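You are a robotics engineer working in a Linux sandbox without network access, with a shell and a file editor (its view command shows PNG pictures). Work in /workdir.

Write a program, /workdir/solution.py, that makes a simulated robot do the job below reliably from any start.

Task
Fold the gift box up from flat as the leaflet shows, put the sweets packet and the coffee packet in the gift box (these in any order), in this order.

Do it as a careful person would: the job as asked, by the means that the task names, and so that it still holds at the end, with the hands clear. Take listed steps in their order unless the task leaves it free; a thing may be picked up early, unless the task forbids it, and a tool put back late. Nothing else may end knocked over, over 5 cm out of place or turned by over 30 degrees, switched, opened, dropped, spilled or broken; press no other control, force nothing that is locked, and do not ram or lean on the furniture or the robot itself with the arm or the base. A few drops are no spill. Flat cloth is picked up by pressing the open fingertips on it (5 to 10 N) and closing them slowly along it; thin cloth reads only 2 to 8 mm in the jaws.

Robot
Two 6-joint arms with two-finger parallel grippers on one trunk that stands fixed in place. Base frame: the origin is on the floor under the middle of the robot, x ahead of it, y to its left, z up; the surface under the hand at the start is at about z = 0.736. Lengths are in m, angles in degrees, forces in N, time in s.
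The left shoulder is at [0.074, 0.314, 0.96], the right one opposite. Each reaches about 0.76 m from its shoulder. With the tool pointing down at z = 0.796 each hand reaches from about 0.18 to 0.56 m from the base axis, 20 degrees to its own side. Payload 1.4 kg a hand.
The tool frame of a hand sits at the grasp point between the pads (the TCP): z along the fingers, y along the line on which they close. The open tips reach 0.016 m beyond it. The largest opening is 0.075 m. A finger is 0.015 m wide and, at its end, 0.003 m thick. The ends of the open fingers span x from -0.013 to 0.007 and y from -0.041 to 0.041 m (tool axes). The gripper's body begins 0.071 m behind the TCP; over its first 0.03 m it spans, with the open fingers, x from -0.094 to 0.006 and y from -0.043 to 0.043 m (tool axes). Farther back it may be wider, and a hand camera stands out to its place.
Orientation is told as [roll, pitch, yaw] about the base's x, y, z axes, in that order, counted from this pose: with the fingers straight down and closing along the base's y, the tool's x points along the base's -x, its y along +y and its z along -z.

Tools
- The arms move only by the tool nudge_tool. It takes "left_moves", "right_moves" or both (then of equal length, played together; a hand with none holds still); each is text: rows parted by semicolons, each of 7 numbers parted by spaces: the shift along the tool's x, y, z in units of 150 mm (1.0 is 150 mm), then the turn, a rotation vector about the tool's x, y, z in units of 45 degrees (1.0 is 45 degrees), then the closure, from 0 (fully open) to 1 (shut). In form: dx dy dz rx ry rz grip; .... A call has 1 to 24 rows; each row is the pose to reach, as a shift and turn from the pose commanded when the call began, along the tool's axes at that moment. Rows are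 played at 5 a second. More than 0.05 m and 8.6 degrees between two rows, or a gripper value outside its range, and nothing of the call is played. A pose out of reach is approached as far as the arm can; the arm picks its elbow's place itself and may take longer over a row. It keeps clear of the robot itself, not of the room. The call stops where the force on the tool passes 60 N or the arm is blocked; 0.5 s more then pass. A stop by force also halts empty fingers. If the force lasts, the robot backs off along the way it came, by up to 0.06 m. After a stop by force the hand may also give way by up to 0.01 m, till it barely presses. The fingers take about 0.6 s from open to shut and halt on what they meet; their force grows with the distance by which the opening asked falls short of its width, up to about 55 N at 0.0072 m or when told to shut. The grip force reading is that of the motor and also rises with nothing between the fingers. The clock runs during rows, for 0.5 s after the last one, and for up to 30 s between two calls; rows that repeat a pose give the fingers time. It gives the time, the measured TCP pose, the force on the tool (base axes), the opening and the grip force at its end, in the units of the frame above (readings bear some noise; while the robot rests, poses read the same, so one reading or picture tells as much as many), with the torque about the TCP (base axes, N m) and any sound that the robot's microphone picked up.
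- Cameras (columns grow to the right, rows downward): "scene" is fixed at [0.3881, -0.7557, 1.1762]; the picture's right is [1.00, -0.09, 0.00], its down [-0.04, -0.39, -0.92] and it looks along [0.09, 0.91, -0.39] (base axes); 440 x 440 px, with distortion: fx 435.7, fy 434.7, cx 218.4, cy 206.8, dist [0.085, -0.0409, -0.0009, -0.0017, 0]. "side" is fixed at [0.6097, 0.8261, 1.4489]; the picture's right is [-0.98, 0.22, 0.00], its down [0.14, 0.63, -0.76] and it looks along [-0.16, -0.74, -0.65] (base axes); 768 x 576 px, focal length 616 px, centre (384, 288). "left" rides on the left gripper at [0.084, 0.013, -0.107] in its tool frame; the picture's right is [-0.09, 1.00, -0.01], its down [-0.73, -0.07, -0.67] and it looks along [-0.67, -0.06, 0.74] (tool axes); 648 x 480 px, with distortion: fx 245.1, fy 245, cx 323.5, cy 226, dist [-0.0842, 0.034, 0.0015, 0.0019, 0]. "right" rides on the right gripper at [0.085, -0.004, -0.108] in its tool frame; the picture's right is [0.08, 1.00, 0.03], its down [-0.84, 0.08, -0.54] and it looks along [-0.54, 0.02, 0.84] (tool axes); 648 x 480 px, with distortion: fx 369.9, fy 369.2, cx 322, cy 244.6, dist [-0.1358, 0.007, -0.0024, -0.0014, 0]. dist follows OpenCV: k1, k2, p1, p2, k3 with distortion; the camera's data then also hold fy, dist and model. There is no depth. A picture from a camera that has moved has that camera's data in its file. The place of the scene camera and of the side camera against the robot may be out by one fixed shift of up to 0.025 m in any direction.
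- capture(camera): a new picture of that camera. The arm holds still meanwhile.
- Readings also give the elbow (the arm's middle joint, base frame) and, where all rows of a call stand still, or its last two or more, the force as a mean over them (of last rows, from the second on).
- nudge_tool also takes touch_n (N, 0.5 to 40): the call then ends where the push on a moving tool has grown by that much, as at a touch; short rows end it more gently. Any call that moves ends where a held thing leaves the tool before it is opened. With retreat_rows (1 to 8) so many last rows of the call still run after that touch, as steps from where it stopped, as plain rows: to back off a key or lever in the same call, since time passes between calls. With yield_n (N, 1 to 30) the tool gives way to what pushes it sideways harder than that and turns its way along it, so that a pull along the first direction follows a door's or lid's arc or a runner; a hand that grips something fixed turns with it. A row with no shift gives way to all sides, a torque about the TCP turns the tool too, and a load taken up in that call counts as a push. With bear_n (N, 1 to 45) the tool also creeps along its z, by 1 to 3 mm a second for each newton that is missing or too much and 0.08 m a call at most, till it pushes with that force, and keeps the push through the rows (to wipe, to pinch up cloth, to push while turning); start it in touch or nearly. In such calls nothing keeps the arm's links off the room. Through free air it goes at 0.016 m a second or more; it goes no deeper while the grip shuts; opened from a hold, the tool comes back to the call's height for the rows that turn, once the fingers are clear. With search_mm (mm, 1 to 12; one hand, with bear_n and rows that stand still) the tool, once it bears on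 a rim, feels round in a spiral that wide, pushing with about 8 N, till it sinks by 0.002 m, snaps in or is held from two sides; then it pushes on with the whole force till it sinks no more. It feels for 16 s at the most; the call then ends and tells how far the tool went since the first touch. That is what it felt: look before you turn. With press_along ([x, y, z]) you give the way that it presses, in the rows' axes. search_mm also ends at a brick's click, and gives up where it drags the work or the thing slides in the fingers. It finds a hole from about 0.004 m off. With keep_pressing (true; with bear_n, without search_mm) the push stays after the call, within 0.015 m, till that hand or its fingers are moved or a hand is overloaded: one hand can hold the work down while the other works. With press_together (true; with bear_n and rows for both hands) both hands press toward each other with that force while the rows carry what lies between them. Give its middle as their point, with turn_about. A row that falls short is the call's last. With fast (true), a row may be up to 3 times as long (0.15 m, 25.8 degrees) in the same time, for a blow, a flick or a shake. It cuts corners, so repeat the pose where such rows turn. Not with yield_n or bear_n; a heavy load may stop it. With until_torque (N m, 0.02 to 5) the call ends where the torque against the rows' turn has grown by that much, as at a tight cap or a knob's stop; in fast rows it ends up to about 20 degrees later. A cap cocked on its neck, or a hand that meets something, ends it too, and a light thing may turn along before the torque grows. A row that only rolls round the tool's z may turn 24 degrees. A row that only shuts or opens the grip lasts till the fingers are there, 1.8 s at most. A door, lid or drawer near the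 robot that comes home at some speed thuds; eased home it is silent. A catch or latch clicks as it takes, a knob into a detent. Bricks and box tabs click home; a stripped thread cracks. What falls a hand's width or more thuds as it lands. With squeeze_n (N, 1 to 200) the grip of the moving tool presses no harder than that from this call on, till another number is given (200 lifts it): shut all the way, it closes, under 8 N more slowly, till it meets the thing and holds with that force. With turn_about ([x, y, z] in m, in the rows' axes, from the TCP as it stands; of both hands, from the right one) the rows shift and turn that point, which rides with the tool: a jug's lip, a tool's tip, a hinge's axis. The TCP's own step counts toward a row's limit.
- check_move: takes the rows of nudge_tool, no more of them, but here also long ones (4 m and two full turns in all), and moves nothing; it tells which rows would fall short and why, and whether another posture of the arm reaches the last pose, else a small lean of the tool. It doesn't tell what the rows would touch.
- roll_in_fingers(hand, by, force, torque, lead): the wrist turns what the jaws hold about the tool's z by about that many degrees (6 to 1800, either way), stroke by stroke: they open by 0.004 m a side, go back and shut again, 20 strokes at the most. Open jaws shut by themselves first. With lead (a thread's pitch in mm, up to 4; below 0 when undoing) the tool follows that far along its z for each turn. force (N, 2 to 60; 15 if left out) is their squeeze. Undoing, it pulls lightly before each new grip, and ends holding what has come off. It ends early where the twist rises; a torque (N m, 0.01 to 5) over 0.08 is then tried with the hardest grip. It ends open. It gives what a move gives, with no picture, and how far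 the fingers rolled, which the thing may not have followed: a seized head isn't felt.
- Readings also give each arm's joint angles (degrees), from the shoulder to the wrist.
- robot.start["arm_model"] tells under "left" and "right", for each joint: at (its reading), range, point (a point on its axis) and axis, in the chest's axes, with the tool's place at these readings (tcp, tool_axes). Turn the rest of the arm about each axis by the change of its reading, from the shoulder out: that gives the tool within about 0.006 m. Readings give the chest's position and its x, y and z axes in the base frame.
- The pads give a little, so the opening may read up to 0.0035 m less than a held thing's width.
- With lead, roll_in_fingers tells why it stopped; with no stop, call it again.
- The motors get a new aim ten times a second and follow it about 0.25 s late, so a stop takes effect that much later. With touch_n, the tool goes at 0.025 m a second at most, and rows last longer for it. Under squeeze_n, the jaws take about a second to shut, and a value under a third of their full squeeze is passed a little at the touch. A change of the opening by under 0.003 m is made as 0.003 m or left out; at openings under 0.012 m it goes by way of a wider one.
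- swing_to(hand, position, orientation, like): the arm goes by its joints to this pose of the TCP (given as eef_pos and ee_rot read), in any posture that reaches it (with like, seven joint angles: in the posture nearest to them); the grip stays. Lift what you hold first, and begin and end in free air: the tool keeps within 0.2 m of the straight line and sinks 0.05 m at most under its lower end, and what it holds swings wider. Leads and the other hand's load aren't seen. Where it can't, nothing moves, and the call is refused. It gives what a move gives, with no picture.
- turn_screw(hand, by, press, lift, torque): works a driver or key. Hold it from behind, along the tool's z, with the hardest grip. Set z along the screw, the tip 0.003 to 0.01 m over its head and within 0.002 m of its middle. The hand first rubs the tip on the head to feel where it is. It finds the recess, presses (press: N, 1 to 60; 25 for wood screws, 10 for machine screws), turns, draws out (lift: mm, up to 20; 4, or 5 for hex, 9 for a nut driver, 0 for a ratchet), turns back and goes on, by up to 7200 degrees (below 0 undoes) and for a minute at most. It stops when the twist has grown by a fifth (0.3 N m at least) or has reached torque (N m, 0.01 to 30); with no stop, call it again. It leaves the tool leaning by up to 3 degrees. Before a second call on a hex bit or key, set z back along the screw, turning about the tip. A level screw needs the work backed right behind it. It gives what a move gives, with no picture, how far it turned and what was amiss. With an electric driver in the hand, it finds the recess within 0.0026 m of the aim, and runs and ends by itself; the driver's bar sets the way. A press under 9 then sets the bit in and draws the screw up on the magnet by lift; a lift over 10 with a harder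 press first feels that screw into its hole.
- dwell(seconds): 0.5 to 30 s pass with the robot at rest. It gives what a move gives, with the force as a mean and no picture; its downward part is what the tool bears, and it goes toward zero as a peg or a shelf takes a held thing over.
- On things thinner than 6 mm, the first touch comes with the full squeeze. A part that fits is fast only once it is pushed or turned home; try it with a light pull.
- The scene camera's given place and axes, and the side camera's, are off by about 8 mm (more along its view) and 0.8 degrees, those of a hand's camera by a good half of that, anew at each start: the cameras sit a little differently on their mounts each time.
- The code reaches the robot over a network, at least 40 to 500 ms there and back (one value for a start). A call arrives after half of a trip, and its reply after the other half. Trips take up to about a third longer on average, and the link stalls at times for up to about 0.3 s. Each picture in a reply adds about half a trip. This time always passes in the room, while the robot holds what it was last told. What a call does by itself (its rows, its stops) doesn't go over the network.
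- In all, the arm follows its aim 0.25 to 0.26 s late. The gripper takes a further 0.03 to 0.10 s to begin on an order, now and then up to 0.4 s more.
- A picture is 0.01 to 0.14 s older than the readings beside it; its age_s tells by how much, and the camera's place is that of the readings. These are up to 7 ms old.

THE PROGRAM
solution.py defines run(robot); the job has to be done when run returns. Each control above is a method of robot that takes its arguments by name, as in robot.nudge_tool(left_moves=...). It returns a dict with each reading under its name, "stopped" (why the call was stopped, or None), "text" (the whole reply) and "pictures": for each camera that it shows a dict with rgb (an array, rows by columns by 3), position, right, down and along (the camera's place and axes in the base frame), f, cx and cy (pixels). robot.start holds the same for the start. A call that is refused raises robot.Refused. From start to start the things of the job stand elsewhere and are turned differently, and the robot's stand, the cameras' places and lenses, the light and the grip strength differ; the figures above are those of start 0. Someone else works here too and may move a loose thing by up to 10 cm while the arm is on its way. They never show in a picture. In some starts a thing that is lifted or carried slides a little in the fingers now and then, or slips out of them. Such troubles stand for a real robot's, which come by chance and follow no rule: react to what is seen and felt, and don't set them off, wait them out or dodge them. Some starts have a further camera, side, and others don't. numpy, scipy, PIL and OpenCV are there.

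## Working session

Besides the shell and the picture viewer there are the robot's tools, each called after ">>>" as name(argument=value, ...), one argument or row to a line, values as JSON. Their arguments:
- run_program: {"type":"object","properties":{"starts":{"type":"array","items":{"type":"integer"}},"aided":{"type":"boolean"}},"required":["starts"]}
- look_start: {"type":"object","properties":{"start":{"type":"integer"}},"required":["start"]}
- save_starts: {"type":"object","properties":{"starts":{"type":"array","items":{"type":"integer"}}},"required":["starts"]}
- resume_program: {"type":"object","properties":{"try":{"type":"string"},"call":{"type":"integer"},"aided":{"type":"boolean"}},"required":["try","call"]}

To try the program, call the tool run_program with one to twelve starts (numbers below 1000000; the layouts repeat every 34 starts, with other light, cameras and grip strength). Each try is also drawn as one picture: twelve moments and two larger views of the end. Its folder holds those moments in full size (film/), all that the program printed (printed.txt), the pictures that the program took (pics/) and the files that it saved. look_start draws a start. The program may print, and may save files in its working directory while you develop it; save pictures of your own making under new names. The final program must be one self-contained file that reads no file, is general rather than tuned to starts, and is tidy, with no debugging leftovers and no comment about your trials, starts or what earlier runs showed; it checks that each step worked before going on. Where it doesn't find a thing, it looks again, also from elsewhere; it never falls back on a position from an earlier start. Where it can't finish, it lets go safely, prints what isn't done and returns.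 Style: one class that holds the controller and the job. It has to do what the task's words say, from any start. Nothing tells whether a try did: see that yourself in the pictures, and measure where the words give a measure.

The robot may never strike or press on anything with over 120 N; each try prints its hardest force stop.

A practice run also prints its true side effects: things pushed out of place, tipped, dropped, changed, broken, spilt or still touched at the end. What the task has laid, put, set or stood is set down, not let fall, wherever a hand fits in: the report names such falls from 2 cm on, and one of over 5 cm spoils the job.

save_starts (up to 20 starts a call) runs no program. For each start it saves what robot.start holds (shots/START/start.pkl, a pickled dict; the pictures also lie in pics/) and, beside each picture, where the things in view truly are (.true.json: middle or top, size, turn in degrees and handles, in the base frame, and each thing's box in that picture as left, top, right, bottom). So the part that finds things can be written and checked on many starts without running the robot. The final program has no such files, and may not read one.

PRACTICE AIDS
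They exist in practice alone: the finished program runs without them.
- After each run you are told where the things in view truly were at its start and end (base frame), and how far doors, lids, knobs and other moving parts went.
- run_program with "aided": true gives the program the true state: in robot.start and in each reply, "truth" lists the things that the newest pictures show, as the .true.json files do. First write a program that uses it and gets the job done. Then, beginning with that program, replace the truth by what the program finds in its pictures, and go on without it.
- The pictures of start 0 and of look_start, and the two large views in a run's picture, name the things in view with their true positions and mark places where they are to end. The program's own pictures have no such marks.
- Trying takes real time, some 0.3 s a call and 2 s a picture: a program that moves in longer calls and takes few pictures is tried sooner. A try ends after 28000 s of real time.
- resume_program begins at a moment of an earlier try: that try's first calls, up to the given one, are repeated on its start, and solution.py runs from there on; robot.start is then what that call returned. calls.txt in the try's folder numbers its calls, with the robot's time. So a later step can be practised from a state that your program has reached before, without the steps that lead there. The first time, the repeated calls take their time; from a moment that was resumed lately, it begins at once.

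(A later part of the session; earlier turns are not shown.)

```bash
cd /workdir; ls; cat dev/cfg.py; wc -l src/*.py; cat src/d_setup.py
```

```text
dev
pics
runs
shots
solution.py
src
start0
tmp
NOSIDE=lambda n:False
TRUTH=False
STOP=None
SNAP=()
EXP="crush"
GO_ON=False
DEC=0
POS='sweets'
  240 src/a_base.py
  272 src/b_arms.py
  331 src/c_sight.py
  279 src/d_setup.py
  354 src/e_fold.py
   81 src/f_job.py
 1557 total
    # ---------------------------------------------------------------- looking

    def free_sides(self):
        return [side for side in SIDES if not self.holder or self.holder[0] != side]

    def lookout(self, side, x, y, turn, distance=200):
        """The way point from which a hand's camera sees a spot of the table beside the fingers."""
        spot, in_view = np.array([x, y, self.table()]), np.array([47 - 0.36 * distance, 0, distance])
        return key(spot, self.leaning(side, turn, [spot], in_view), OPEN, point=in_view)

    def withdraw(self, goals):
        """Takes the hands up and to places in free air, and mends aims that have gone astray."""
        for side in goals:
            if carry(self.aim(side).pose, TIP)[2] < self.table() + 70:
                self.rise(side, 90)
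        self.travel(goals)
        for side, goal in goals.items():
            if length(self.lag(side)) > 13:
                self.synchronise(side)
                self.move(side, goal, hold=1)

    def stand_aside(self, side):
        self.withdraw({side: self.lookout(side, 390, side * 260, across(side))})

    def take_views(self, turn=across, ahead=0, apart=110, distance=200):
        """Brings the free hands' cameras to bear on the box and takes pictures with all cameras."""
        x, y = np.clip(self.place()[:2], (340, -120), (470, 120))
        self.withdraw({side: self.lookout(side, x + ahead, y + side * apart, turn(side), distance)
                       for side in self.free_sides()})
        self.views = [self.capture(name) for name in self.fixed_cameras + self.free_sides()]

    def look(self, **viewpoint):
        """Brings the estimate of the box up to date; failing that, searches more widely from elsewhere."""
        self.take_views(**viewpoint)
        if self.fit_box(0.68):
            return
        for ahead, enough in ((-40, 0.62), (40, 0.5)):
            self.take_views(lambda side: across(side, 10) if self.holder else facing(0, 10), ahead, 150)
            if self.fit_box(enough) if self.holder else self.fit_box(enough, 240, 88):
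                return
            for crease in set(CREASES) - set(sum(self.doubts, ())):
                if self.angle(*crease) > 3:
                    self.doubt([crease], [self.angle(*crease)], range(0, 120, 4))
        raise RuntimeError("the box is not to be seen")

    def glance(self):
        """Checks, with the hands where they are, that the box still stands in its place."""
        self.views = [self.capture(name) for name in (*self.fixed_cameras, *SIDES)]
        self.fit_box(0.55)

    def fit_box(self, enough, *search, **options):
        """Fits the estimate to the newest views, and takes that back if too few rims bear it out."""
        before = self.state.copy(), self.covariance.copy(), self.doubts
        if self.locate_box(*search, **options) > enough:
            if self.holder:
                self.anchor = (self.place() - carry(self.tool(self.holder[0]), TIP))[:2]
            return True
        self.state, self.covariance, self.doubts = before
        return False

    def calibrate(self):
        """Finds the blank, and learns from it how the cameras and the joint readings are off."""
        for side in SIDES:
            self.synchronise(side)
        self.assume("box", (420, 0, 0), (100, 100, 30))
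        self.views = [self.view(name, self.robot.start["pictures"][name]) for name in self.fixed_cameras]
        for ahead, apart in ((0, 130), (-60, 200), (60, 200)):
            self.state[SLOT["box"]] = self.match_box(self.views, 260, 90)[0]
            self.take_views(lambda side: facing(0, 10), ahead, apart)
            if self.fit_box(0.55, aligning=True):
                break
        else:
            raise RuntimeError("the flat box is not to be seen")
        self.look(turn=lambda side: facing(-side * 45, 28), ahead=50, apart=70, distance=130)
        self.look(turn=lambda side: rot(-side * 30 * X) @ facing(0), ahead=-40, apart=110, distance=140)
        self.look(turn=lambda side: facing(-side * 60), apart=130, distance=110)

    def find_packet(self, name):
        """Finds a packet in the newest views, or else by looking over the table."""
        for x, y in [(None, None)] * bool(self.views) + [(430, 290), (300, 250), (520, 200)]:
            if x:
                self.withdraw({side: self.lookout(side, x, side * y, facing(0, 10)) for side in SIDES})
                self.views = [self.capture(camera) for camera in (*self.fixed_cameras, *SIDES)]
            places = [self.locate_packet(name, self.views, (440, side * 290, 0), 310) for side in SIDES]
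            place, score = max(places, key=lambda found: found[1])
            if score > 0.28 * len(self.views):
                self.packets[name] = place
                return
        raise RuntimeError(f"the {name} packet is not to be seen")

    def seen_in_box(self, name):
        """Tells whether the hands' newest views show the top of a packet inside the folded box."""
        if len(self.locked) < 2:
            return False
        top = np.array(list(product((-0.5, 0.5), (-0.5, 0.5), [1]))) * PACKETS[name] + CARD * Z
        place, score = self.match([view for view in self.views if view.name in SIDES], name, [top],
                                  self.place(), 90, 90, cell=2)
        x, y, _ = carry(inverse(self.on_table(self.place())), place)
        self.note(f"inbox {name} {score:.2f} {x:.0f} {y:.0f}", LEFT)
        if score < 0.5 or abs(x) > WALL_CREASE - 15 or abs(y) > END_CREASE - 20:
            return False
        self.packets[name] = place
        return True

    def look_round(self):
        """Brings the box and both packets up to date."""
        self.look()
        self.packed = set(filter(self.seen_in_box, PACKETS))
        for name in PACKETS:
            if name not in self.packed:
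                self.find_packet(name)

    def note_table_edge(self):
        """Where no edge shows, the table reaches almost as near to the robot as the things that lie on it."""
        corners = carry(self.on_table(self.place()), np.vstack([panel.corners for panel in PANELS.values()]))
        resting = np.vstack([corners, *self.packets.values()])
        nearest = np.min(resting[:, 0] + 0.18 * np.abs(resting[:, 1]))
        clearness, x, slope = self.locate_table_edge(230, max(250, nearest + 80))
        self.table_edge = x + 60 * abs(slope) + 3 if clearness > 0.27 else nearest + 30

    # ---------------------------------------------------------------- making room

    def drag(self, side, start, end, press=0):
        """Brings the shut fingertips down at one place and draws them to another."""
        turn = self.leaning(side, facing(-side * 60, 15), [start, start + 55 * Z, end])
        self.withdraw({side: key(end + 80 * Z, turn, 0)})
        self.move(side, key(start + 55 * Z, turn), free=True)
        self.move(side, key(start, turn), key(start, turn, force=-press * Z), key(end, turn, force=-press * Z),
                  step=10, hold=1)
        self.note("dragged", side)
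        self.move(side, key(end - self.lag(side), turn), key(end + 10 * unit(start - end) + 20 * Z, turn))

    def shift_blank(self):
        """Slides the blank toward its station by a press on its middle or, if the fingers slip, by an edge."""
        before = self.place()
        side = LEFT if before[1] > 0 else RIGHT
        self.stand_aside(-side)
        goal = self.station(side * max(60, self.sideways()))
        start, end = (carry(self.on_table(place), CARD * Z) for place in (before, goal))
        self.drag(side, start, end + 30 * unit(end - start), press=10)
        self.state[SLOT["box"][:2]] = (before + goal)[:2] / 2
        self.look()
        if length(self.place() - before) < 15:
            behind = np.copysign(1, (start - end) @ rot(before[2] * Z) @ X)
            stroke = (behind * 85, side * 195, 0), (-behind * 15, side * 185, 0)
            self.stand_aside(-side)
            self.drag(side, *carry(self.on_table(self.place()), stroke), press=6)
            self.look()

    def station(self, y=0, reserve=70):
        """The place at which the box is worked on: within easy reach, its floor on the table."""
        return np.array([np.clip(self.table_edge + reserve, 390, 380 + reserve), y, 0])

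    def sideways(self):
        """The farther out the box has to stay, the nearer it is drawn to the hand that raises a wall."""
        return 50 + 1.7 * (self.station()[0] - 390)

    def clear_of_work(self):
        """How far to the side a packet must keep from the middle to be out of the hands' way."""
        return max(315, 255 + self.sideways())

    def in_the_way(self, name):
        corners = np.array(list(product((-0.5, 0.5), repeat=3))) * PACKETS[name]
        return np.abs(carry(self.on_table(self.packets[name]), corners)[:, 1]).min() < self.clear_of_work()

    def put_aside(self, name, side):
        """Sets the held packet down out of the hands' way and within easy reach."""
        start = self.packets[name]
        spot = np.array([max(390, self.table_edge + 130), side * (self.clear_of_work() + 53), 0])
        corner = np.array([spot[0], *start[1:]] if start[0] > spot[0] else [start[0] + 25, spot[1], start[2]])
        self.bring(name, side, [(start, 10), (corner, 10), (spot, 10)])
        self.set_down(name, side, spot, 0)
        self.look_under_hand(name, side)

    # ---------------------------------------------------------------- the packets

    @staticmethod
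    def grasp_pitch(place):
        """Close to the robot's stand, the hand has to lean the other way to keep its camera clear of it."""
        return np.interp(place[0], (215, 345), (-20, 20))

    def grasp(self, side, place):
        """A way point with the jaws astride a packet, if the hand reaches one; turns the place to match."""
        bearing = np.arctan2(*(place - self.arms[side].points[0])[1::-1]) / RAD
        place[2] = (place[2] - bearing + 90) % 180 - 90 + bearing
        for pitch in self.grasp_pitch(place) + (0, -10, -20, 10):
            way_point = key(np.r_[place[:2], self.table() + 9], facing(place[2], pitch), OPEN)
            if self.reaches(side, way_point, raised(way_point, 80)):
                return way_point
        return None

    def pull_nearer(self, name, side):
        """Hooks the shut fingers behind a packet and draws it toward the shoulder."""
        place = self.packets[name]
        way = (self.arms[side].points[0] - place) * (1, 1, 0)
        depth = np.abs(rot(-place[2] * Z) @ unit(way)) @ PACKETS[name] / 2
        behind = np.r_[place[:2], self.table() + 14] - unit(way) * (depth + 18)
        self.drag(side, behind, behind + unit(way) * (length(way) - 420))
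        self.views = []
        self.find_packet(name)

    def look_under_hand(self, name, side):
        """Finds a packet anew with the camera of the hand over it; tells how far it was from its place."""
        self.state[SLOT["play", side]] = 0
        before = self.packets[name]
        self.packets[name], score = self.locate_packet(name, [self.capture(side)], before, 40)
        if score < 0.35:
            self.views = []
            self.find_packet(name)
            return np.inf
        return length((self.packets[name] - before)[:2])

    def pick_up(self, name):
        """Takes hold of a packet, and tells with which hand."""
        for _ in range(6):
            side = LEFT if self.packets[name][1] > 0 else RIGHT
            grasp = self.grasp(side, self.packets[name])
            self.stand_aside(-side)
            if not grasp:
                self.pull_nearer(name, side)
                continue
            self.withdraw({side: self.lookout(side, 400, self.packets[name][1], facing(0, 10))})
            self.travel({side: raised(grasp, 65)})
            if self.look_under_hand(name, side) < 15 and self.grasp(side, self.packets[name]):
                break
        else:
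            raise RuntimeError(f"the {name} packet cannot be reached")
        grasp = self.grasp(side, self.packets[name])
        self.travel({side: raised(grasp, 55)})
        self.move(side, raised(grasp, 36), free=True)
        self.move(side, raised(grasp, 10), step=8, hold=1)
        self.note('lowered', side)
        if self.lag(side)[2] < -7:
            raise RuntimeError(f"a finger came down on the {name} packet")
        self.move(side, grasp, step=8)
        self.grip(side, 0, squeeze_n=12)
        self.note("gripped", side)
        if self.width(side) < 20:
            raise RuntimeError(f"the {name} packet is not in the jaws")
        self.carried = inverse(self.on_table(self.packets[name])) @ grasp.pose
        return side

    def bring(self, name, side, stops, **options):
        """Carries the held packet through places, each at its height over the table."""
        self.move(side, *(self.aim(side, pose=pose(height * Z) @ self.on_table(place) @ self.carried)
                          for place, height in stops), **options)
        self.packets[name] = np.array(stops[-1][0], float)
        if self.width(side) < 20:
            raise RuntimeError(f"the {name} packet has slipped out")

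    def set_down(self, name, side, place, height):
        self.bring(name, side, [(place, height - 4)], step=5, hold=1)
        self.note("set down", side)
        self.carried = None
        self.grip(side, min(OPEN, self.width(side) + 16))
        self.rise(side, 75)
        self.grip(side, OPEN)

    def pack(self, name):
        """Lays a packet across the free half of the box, or aside if the hand leans too far to fit in."""
        side = half = self.pick_up(name)
        if self.grasp_pitch(self.packets[name]) < 10:
            self.put_aside(name, side)
            return
        for other in self.packed:
            half = -np.sign(carry(inverse(self.on_table(self.place())), self.packets[other])[1])

        def along_box(y):
            return np.r_[carry(self.on_table(self.place()), y * Y)[:2], self.place()[2]]

        self.glance()
        beside = along_box(side * 190)
        self.bring(name, side, [(np.r_[beside[0], self.packets[name][1:]], 10), (beside, 10), (beside, 78)])
        self.bring(name, side, [(along_box(half * 45), 78)], free=True)
        self.glance()
        self.bring(name, side, [(along_box(half * 45), 78), (along_box(half * 45), 12)], step=12)
        self.set_down(name, side, along_box(half * 45), CARD)
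        self.look_round()
```

```bash
cd /workdir; cat src/a_base.py src/b_arms.py
```

```text
"""Folds the flat gift box up and puts the sweets packet and the coffee packet into it.

Lengths are in mm, angles in degrees and forces in N. The box frame lies on the table under the
middle of the box's floor: x runs across the box away from the robot, y along it to the left.
A side (of the box, and the hand that works there) is LEFT or RIGHT, a long wall is NEAR or FAR.
"""
import re
from itertools import product
from types import SimpleNamespace

import cv2
import numpy as np
from scipy.spatial.transform import Rotation

LEFT, RIGHT = SIDES = 1, -1
NEAR, FAR = WALLS = -1, 1
SIDE_NAME = {LEFT: "left", RIGHT: "right"}
WALL_NAME = {NEAR: "near", FAR: "far"}
X, Y, Z = np.eye(3)
RAD = np.pi / 180

# The arms: what each joint yields to a load, and how far it trails its aim by friction.
MOVING_JOINTS = [0, 1, 3, 4, 5, 6]
STIFFNESS = np.array([80, 80, 80, 20, 10, 10]) * 1000 * RAD ** 2
TRAIL_UP = np.array([0.42, 1.0, 0.95, 1.3, 1.22, 1.0])
TRAIL_DOWN = -np.array([0.42, 1.65, 1.05, 1.5, 1.25, 1.1])
LARGEST_LEAD = 165, 32
FOREARM_OFFSET = 60
OPEN = 75
TIP = 16 * Z
TIP_CORNERS = np.array([(5.5, -39.5, 14.5), (5.5, 39.5, 14.5)])
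TABLE_HEIGHT = 736

# The blank: where its creases lie, and how far its flaps reach.
CARD = 3
WALL_CREASE, WALL_HEIGHT = 66.5, 58.5
EAR_CREASE = 104.8
END_CREASE, END_HEIGHT, END_TOP = 108.3, 58, 6.7

# Ways to pry a flat wall up, taken in turn after each slip: how far outside its edge the finger lands,
# how far the hand tilts toward that finger, and the effort, from 0 for ordinary card to 1 for stiff, slippery card.
PRIES = (6, 2.2, 0), (9, 1.7, 0.3), (6, 1.5, 1), (9, 0.8, 1), (6, 2.8, 0.6), (8, 1.2, 0.9)

PACKETS = {"sweets": (95, 50, 30), "coffee": (86, 48, 34)}


def sin(angle):
    return np.sin(angle * RAD)


def cos(angle):
    return np.cos(angle * RAD)


def tan(angle):
    return np.tan(angle * RAD)


def length(vectors):
    return np.linalg.norm(vectors, axis=-1)


def unit(vectors):
    return vectors / (length(vectors)[..., None] + 1e-12)


def rot(vector):
    """The matrix of a turn about a vector, by as many degrees as it is long."""
    return cv2.Rodrigues(np.asarray(vector, float) * RAD)[0]


def rot_vector(turn):
    return Rotation.from_matrix(turn).as_rotvec(degrees=True)


def pose(place, turn=np.eye(3)):
    frame = np.eye(4)
    frame[:3, :3], frame[:3, 3] = turn, place
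    return frame


def pose_from_axes(metres, axes):
    left, _, right = np.linalg.svd(np.transpose(axes))
    return pose(np.multiply(metres, 1000), left @ right)


def inverse(frame):
    return pose(-frame[:3, :3].T @ frame[:3, 3], frame[:3, :3].T)


def carry(frame, points):
    return np.asarray(points) @ frame[:3, :3].T + frame[:3, 3]


def hinged(point, vector):
    """The motion of a turn about a line through a point."""
    turn = rot(vector)
    return pose(point - turn @ point, turn)


def difference(first, second):
    """Shift and turn from one pose to another, in the axes of the first."""
    change = inverse(first) @ second
    return change[:3, 3], rot_vector(change[:3, :3])


def between(first, second, share):
    shift, turn = difference(first, second)
    return first @ pose(shift * share, rot(turn * share))


def slide_twists(axes):
    return np.hstack([axes, np.zeros_like(axes)])


def turn_twists(points, axes):
    return np.hstack([np.cross(points, axes), axes]) * RAD


def wrenches(points, forces):
    """Forces at points, in the form whose product with a twist is the work done along it."""
    return np.hstack([forces, np.cross(points, forces)])


def facing(yaw, pitch=0):
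    """A tool orientation: fingers down, then pitched away from the hand's camera."""
    return rot(yaw * Z) @ rot(-pitch * Y) @ np.diag([-1.0, 1, -1])


def across(side, pitch=20):
    """The orientation in which a hand's jaws close across the box, its camera on its own side."""
    return facing(-side * 90, pitch)


def fingertip(finger, opening):
    return TIP + finger * opening / 2 * Y


def key(place, turn, opening=None, force=(0, 0, 0), point=TIP):
    """A way point: a point of the tool at a place, where it pushes with a force."""
    return SimpleNamespace(pose=pose(place - turn @ point, turn), opening=opening,
                           force=np.array(force, float), point=point)


def changed(original, **changes):
    return SimpleNamespace(**{**vars(original), **changes})


def raised(way_point, height, **changes):
    """A way point moved straight up, without its push."""
    return changed(way_point, pose=pose(height * Z) @ way_point.pose, force=0 * Z, **changes)


def blank_panels():
    """The panels of the flat blank, each with its outline and the crease to its parent."""
    panels = {}

    def add(name, parent, point, axis, outline, mirror):
        corners = cv2.convexHull(np.float32(outline) * np.float32(mirror))[:, 0]
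        panels[name] = SimpleNamespace(
            parent=parent, point=point + CARD / 2 * Z, axis=axis,
            corners=np.c_[corners, np.full(len(corners), CARD / 2)],
            creases=panels[parent].creases + [name] if parent else [])

    def strip(start, end, half_width, end_half_width):
        return [(-half_width, start), (half_width, start), (end_half_width, end), (-end_half_width, end)]

    add("floor", None, 0 * Z, Z, strip(-END_CREASE, END_CREASE, WALL_CREASE, WALL_CREASE), (1, 1))
    for wall in WALLS:
        outline = list(product((WALL_CREASE, WALL_CREASE + WALL_HEIGHT), (-105.5, 105.5)))
        add(("wall", wall), "floor", wall * WALL_CREASE * X, -wall * Y, outline, (wall, 1))
        for side in SIDES:
            outline = [(70, 105), (123, 105), (120.5, 144), (107, 168), (70, 168)]
            add(("ear", wall, side), ("wall", wall), side * EAR_CREASE * Y, side * X, outline, (wall, side))
    for side in SIDES:
        parent, start = "floor", END_CREASE
        for part, size, widths in (("outer", END_HEIGHT, (67.5, 67.5)), ("top", END_TOP, (64, 64)),
                                   ("inner", 57.5, (64, 61.5))):
            add((part, side), parent, side * start * Y, side * X, strip(start, start + size, *widths), (1, side))
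            parent, start = (part, side), start + size
    return panels


def rim_points(panels, spacing=7):
    """Points along the rims of all panels, with their directions and whether the card is cut there."""
    rows = []
    for index, (name, panel) in enumerate(panels.items()):
        creases = [other for other in panels.values() if other is panel or other.parent == name]
        for start, end in zip(panel.corners, np.roll(panel.corners, -1, axis=0)):
            count = int(length(end - start) / spacing)
            cut = all(length(np.cross((start + end) / 2 - crease.point, crease.axis)) > 2 for crease in creases)
            rows += [(start + (end - start) * (i + 0.5) / count, unit(end - start), index, cut)
                     for i in range(count)]
    place, along, panel, cut = map(np.array, zip(*rows))
    return SimpleNamespace(place=place, along=along, panel=panel, cut=cut)


def estimate_layout(panels):
    """Where each estimated quantity lies in the state vector, and how uncertain it is at first."""
    spreads = {"box": [100, 100, 30], "table": [8]}
    spreads.update({name: [0.3] for name, panel in panels.items() if panel.parent})
    for side in SIDES:
        spreads["mount", side] = [3.5, 3.5, 6] + [0.45] * 3
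        spreads["offsets", side] = [0.8, 0.8, 1.2, 2.2, 2, 2]
        spreads["play", side] = [0.22, 0.18, 0.22, 0.3, 0.3, 0.3]
    for camera in ("scene", "side"):
        spreads["mount", camera] = [16] * 3 + [0.8] * 3
    ends = np.cumsum([len(spread) for spread in spreads.values()])
    slots = {name: np.arange(end - len(spread), end) for (name, spread), end in zip(spreads.items(), ends)}
    return slots, np.concatenate(list(spreads.values()))


PANELS = blank_panels()
CREASES = list(PANELS)[1:]
RIM = rim_points(PANELS)
SLOT, FIRST_SPREAD = estimate_layout(PANELS)


def project(view, camera, points):
    """The pixels of points for a camera frame; points out of the lens's field land far outside."""
    x, y, depth = np.moveaxis(carry(inverse(camera), points), -1, 0)
    x, y = x / np.maximum(depth, 1), y / np.maximum(depth, 1)
    k1, k2, p1, p2, k3 = view.distortion
    r2 = x * x + y * y
    gain = 1 + k1 * r2 + k2 * r2 ** 2 + k3 * r2 ** 3
    bent = np.stack([x * gain + 2 * p1 * x * y + p2 * (r2 + 2 * x * x),
                     y * gain + 2 * p2 * x * y + p1 * (r2 + 2 * y * y)], axis=-1)
    in_field = (depth > 10) & (r2 < 3.5) & (1 + 3 * k1 * r2 + 5 * k2 * r2 ** 2 > 0.15)
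    return np.where(in_field[..., None], view.centre + view.focal * bent, -1000)


def sample(image, pixels):
    """The values of an image on a two-dimensional array of pixels; zero outside it."""
    return cv2.remap(np.asarray(image, np.float32), pixels.astype(np.float32), None, cv2.INTER_LINEAR)


def disc(radius):
    return cv2.getStructuringElement(cv2.MORPH_ELLIPSE, (2 * int(radius) + 1,) * 2)


class GiftBoxPacker:
    """The controller of both arms, the estimate of what lies where, and the job."""

    def __init__(self, robot):
        self.robot = robot
        self.reading = robot.start
        self.arms = {side: self.describe_arm(side) for side in SIDES}
        self.fixed_cameras = [name for name in ("scene", "side") if name in robot.start["pictures"]]
        self.state = np.zeros(len(FIRST_SPREAD))
        self.state[SLOT["table"]] = TABLE_HEIGHT
        self.covariance = np.diag(FIRST_SPREAD ** 2)
        self.whites = {}
        self.doubts = {}
        self.views = []
        self.packets = {}
        self.table_edge = None
        self.holder = None
        self.anchor = None
        self.slips = dict.fromkeys(SIDES, 0)
        self.carried = None
        self.packed = set()
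        self.clicks = 0
        self.locked = set()
        for side in SIDES:
            self.take_up_reading(side)

    # ---------------------------------------------------------------- kinematics

    def describe_arm(self, side):
        model = self.robot.start["arm_model"][SIDE_NAME[side]]
        picture = self.robot.start["pictures"][SIDE_NAME[side]]
        chest = np.array(self.robot.start["chest position"])
        angles, limits, points, axes = (np.array(model[name], float)[MOVING_JOINTS]
                                        for name in ("at", "range", "point", "axis"))
        camera = pose_from_axes(picture["position"], [picture[name] for name in ("right", "down", "along")])
        return SimpleNamespace(angles=angles, limits=limits.T, points=(points + chest) * 1000, axes=unit(axes),
                               tool=pose_from_axes(model["tcp"] + chest, model["tool_axes"]),
                               camera=inverse(self.read_pose(side)) @ camera,
                               bias=np.zeros(6), trail=np.zeros(6), opening=OPEN)

    def skeleton(self, side, joints):
        """The tool pose at these joint angles, and a point and the axis of each joint."""
        arm = self.arms[side]
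        frame, points, axes = np.eye(4), [], []
        for point, axis, angle in zip(arm.points, arm.axes, joints - arm.angles):
            points.append(carry(frame, point))
            axes.append(frame[:3, :3] @ axis)
            frame = frame @ hinged(point, axis * angle)
        return frame @ arm.tool, points, axes

    def forward(self, side, joints):
        """The tool pose at these joint angles, and the twist of each joint."""
        tool, points, axes = self.skeleton(side, joints)
        return tool, turn_twists(points, axes)

    def backward(self, side, goal, joints, margin=3):
        """The joint angles near the given ones that come closest to a pose, and by how much they miss."""
        low, high = self.arms[side].limits + np.outer((1, -1), (1, 1, 4, 1, 1, 1)) * margin
        joints = np.clip(joints, low, high)
        for _ in range(40):
            tool, twists = self.forward(side, joints)
            error = np.r_[goal[:3, 3] - tool[:3, 3], rot_vector(goal[:3, :3] @ tool[:3, :3].T)]
            slope = np.hstack([twists[:, :3] + np.cross(twists[:, 3:], tool[:3, 3]), twists[:, 3:] / RAD])
            damping = 5e-4 * (1 + length(error) ** 1.5) * np.eye(6)
            step = np.linalg.solve(slope @ slope.T + damping, slope @ error)
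            slope[(joints <= low) & (step < 0) | (joints >= high) & (step > 0)] = 0
            step = np.linalg.solve(slope @ slope.T + damping, slope @ error)
            if np.abs(step).max() < 0.002:
                break
            joints = np.clip(joints + step * min(1, 23 / np.abs(step).max()), low, high)
        return joints, length(error)

    def posture(self, side, goal):
        """Like backward, from the postures in which the arm works over the table."""
        options = []
        for wrist in (0, -90, 90):
            options.append(self.backward(side, goal, np.array([-side * 25, 50, 50, 30, 90, wrist])))
            if options[-1][1] < 0.2:
                break
        return min(options, key=lambda option: option[1])

    def reaches(self, side, *way_points):
        return all(self.posture(side, way_point.pose)[1] < 1 for way_point in way_points)

    def leaning(self, side, turn, places, point=TIP):
        """An orientation, leant outward by as little as lets the hand reach all these places."""
        outward = unit((places[0] - self.arms[side].points[0]) * (1, 1, 0))
        for lean in range(0, 61, 6):
            leant = rot(lean * np.cross(outward, Z)) @ turn
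            if self.reaches(side, *(key(place + 12 * outward, leant, point=point) for place in places)):
                return leant
        raise RuntimeError(f"the {SIDE_NAME[side]} hand does not reach that far")

    def read(self, side, quantity):
        return np.array(self.reading[f"{SIDE_NAME[side]}_{quantity}"], float)

    def read_pose(self, side):
        turn = Rotation.from_euler("xyz", self.read(side, "ee_rot"), degrees=True).as_matrix()
        return pose(self.read(side, "eef_pos") * 1000, turn @ facing(0))

    def read_joints(self, side):
        return self.backward(side, self.read_pose(side), self.read(side, "joint angles")[MOVING_JOINTS], 0)[0]

    def width(self, side):
        return float(self.read(side, "width")) * 1000

    def offsets(self, side):
        """What has to be added to an arm's joint readings to give the true angles."""
        return self.state[SLOT["offsets", side]]

    def tool(self, side):
        """Where the tool truly is."""
        return self.forward(side, self.read_joints(side) + self.offsets(side))[0]

    def aim(self, side, **changes):
        """The way point that a hand was last sent to."""
        arm = self.arms[side]
        last = SimpleNamespace(pose=self.forward(side, arm.goal + self.offsets(side))[0],
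                               opening=arm.opening, force=arm.force, point=arm.point)
        return changed(last, **changes)

    def last_order(self, side):
        return self.aim(side, pose=self.forward(side, self.arms[side].motors)[0])

    def lag(self, side):
        return carry(self.aim(side).pose, TIP) - carry(self.tool(side), TIP)

    # ---------------------------------------------------------------- motion

    def take_up_reading(self, side):
        """Goes on from where an arm is, when it is not known how far its last order was played."""
        arm = self.arms[side]
        arm.goal = self.read_joints(side)
        arm.motors = arm.goal + arm.bias + 0.7 * arm.trail
        arm.push, arm.force, arm.point = np.zeros(6), 0 * Z, TIP

    def plan(self, side, way_points):
        """Motor aims that lead the joints by their friction and by what the wanted push bends them."""
        arm = changed(self.arms[side])
        reached = self.read_joints(side) + arm.push
        arm.trail = np.clip(arm.motors - arm.bias - reached, TRAIL_DOWN, TRAIL_UP)
        orders = [self.last_order(side)]
        for way_point in way_points:
            joints, miss = self.backward(side, way_point.pose, arm.goal + self.offsets(side))
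            if miss > 20:
                raise RuntimeError(f"a pose is out of the {SIDE_NAME[side]} arm's reach")
            tool, twists = self.forward(side, joints)
            arm.goal = joints - self.offsets(side)
            arm.opening, arm.force, arm.point = way_point.opening, way_point.force, way_point.point
            arm.push = twists @ wrenches(carry(tool, arm.point), arm.force) / STIFFNESS
            arm.push /= max(1, *length(difference(tool, self.forward(side, joints + arm.push)[0])) / LARGEST_LEAD)
            travel = arm.goal + arm.push - reached
            moving = np.abs(travel) > 0.08
            arm.trail = np.where(moving, np.where(travel > 0, TRAIL_UP, TRAIL_DOWN), arm.trail)
            reached = reached + travel * moving
            arm.motors = np.clip(arm.goal + arm.push + arm.trail + arm.bias, *(arm.limits + [[0.6], [-0.6]]))
            orders.append(changed(way_point, pose=self.forward(side, arm.motors)[0]))
        return arm, orders

    @staticmethod
    def subdivide(paths, step, turn_step, force_step):
        """Cuts the legs of both hands' paths into equally many short pieces."""
        pieces = {side: [] for side in paths}
        for leg in range(max(map(len, paths.values())) - 1):
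            legs = {side: (path + path[-1:] * (leg + 2))[leg:leg + 2] for side, path in paths.items()}
            count = max(np.max(length([*difference(start.pose, end.pose), end.force - start.force])
                               / (step, turn_step, force_step)) for start, end in legs.values())
            for (side, (start, end)), share in product(legs.items(), np.linspace(0, 1, int(count) + 2)[1:]):
                pieces[side].append(SimpleNamespace(
                    pose=between(start.pose, end.pose, share),
                    **{name: (1 - share) * getattr(start, name) + share * getattr(end, name)
                       for name in ("opening", "force", "point")}))
        return pieces

    def move_both(self, paths, step=25, turn_step=6, force_step=4, hold=0, free=False, **options):
        """Leads the hands through their way points; a free move teaches what the joints fall short by."""
        whole = {side: [self.aim(side)] for side in paths}
        for side, path in paths.items():
            for way_point in path:
                kept = way_point.opening is None
                whole[side].append(changed(way_point, opening=whole[side][-1].opening) if kept else way_point)
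        before = {side: self.read_joints(side) for side in paths}
        plans = {side: self.plan(side, pieces)
                 for side, pieces in self.subdivide(whole, step, turn_step, force_step).items()}
        self.arms.update({side: arm for side, (arm, _) in plans.items()})
        self.play({side: orders + orders[-1:] * hold for side, (_, orders) in plans.items()}, options)
        for side in paths if free else ():
            arm, joints = self.arms[side], self.read_joints(side)
            arm.bias = arm.bias + 0.7 * np.clip(arm.goal - joints, -1.7, 1.7) * (np.abs(joints - before[side]) > 0.3)

    def play(self, orders, options):
        """Sends motor aims to the robot, the first of each hand being the one that it holds now."""
        rows = {side: orders[side][:1] + pieces for side, pieces in self.subdivide(orders, 48, 8.3, np.inf).items()}
        while max(map(len, rows.values())) > 1:
            moves = {f"{SIDE_NAME[side]}_moves": "; ".join(self.row_text(path[0], row) for row in path[1:25])
                     for side, path in rows.items()}
            try:
                self.reading = self.listen(self.robot.nudge_tool(**moves, **options))
                trouble = "would meet" in self.reading["text"] and "the robot is in its own way"
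            except self.robot.Refused as refusal:
                trouble = f"a move was refused: {refusal}"
            if trouble:
                for side in rows:
                    self.take_up_reading(side)
                raise RuntimeError(trouble)
            if self.reading["stopped"]:
                self.handle_stop(rows)
                break
            rows = {side: path[24:] for side, path in rows.items()}

    def handle_stop(self, rows):
        """A stop takes both arms' aims back. If a flap has merely come off a finger, they are sent again."""
        lost_touch = re.search(r"row (\d+).*left the tool", self.reading["stopped"])
        if not lost_touch or self.carried is not None:
            for side in SIDES:
                self.take_up_reading(side)
                self.arms[side].motors = self.arms[side].goal
            raise RuntimeError(self.reading["stopped"])
        rest = {side: [self.last_order(side)] for side in SIDES}
        rest.update({side: path[min(int(lost_touch[1]), len(path) - 1):] for side, path in rows.items()})
        self.play({side: [changed(path[0], pose=self.read_pose(side)), *path] for side, path in rest.items()}, {})

    def listen(self, reply):
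        self.clicks += reply["text"].partition("heard:")[2].partition("\n")[0].count("click")
        return reply

    @staticmethod
    def row_text(origin, order):
        shift, turn = difference(origin.pose, order.pose)
        numbers = *(shift / 150), *(turn / 45), np.clip(1 - order.opening / OPEN, 0, 1)
        return " ".join(f"{number:.5f}" for number in numbers)

    def move(self, side, *way_points, **options):
        self.move_both({side: way_points}, **options)

    def travel(self, goals):
        """Through free air: the fingertips go straight, the wrists turn as their joints allow."""
        paths = {}
        for side, goal in goals.items():
            joints = self.arms[side].goal + self.offsets(side), self.posture(side, goal.pose)[0]
            tips = carry(self.aim(side).pose, TIP), carry(goal.pose, TIP)
            paths[side] = [key(tip, self.forward(side, angles)[0][:3, :3], goal.opening)
                           for tip, angles in zip(np.linspace(*tips, 6)[1:-1], np.linspace(*joints, 6)[1:-1])]
            paths[side].append(goal)
        self.move_both(paths, step=40, turn_step=8, hold=1, squeeze_n=200)

    def grip(self, side, opening, **options):
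        """Opens or shuts the jaws, and waits until they have come to rest."""
        for _ in range(8):
            before = self.width(side)
            self.move(side, self.aim(side, opening=opening), hold=2, **options)
            if min(abs(self.width(side) - before), abs(self.width(side) - opening)) < 1.5:
                break

    def rise(self, side, height, **changes):
        """Takes the fingertips straight up to a height over the table, if they are lower."""
        missing = self.table() + height - carry(self.aim(side).pose, TIP)[2]
        self.move(side, raised(self.aim(side), max(missing, 0), **changes))

    def synchronise(self, side):
        """Gives an arm in free air an absolute aim, which the later relative moves count from."""
        arm = self.arms[side]
        joints = self.read_joints(side)
        goal = self.forward(side, joints)[0]
        angles = Rotation.from_matrix(goal[:3, :3] @ facing(0)).as_euler("xyz", degrees=True)
        try:
            self.reading = self.listen(self.robot.swing_to(
                hand=SIDE_NAME[side], position=(goal[:3, 3] / 1000).tolist(), orientation=angles.tolist()))
        except self.robot.Refused:
            return
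        arm.goal, arm.motors, arm.bias = joints, joints, np.zeros(6)
```

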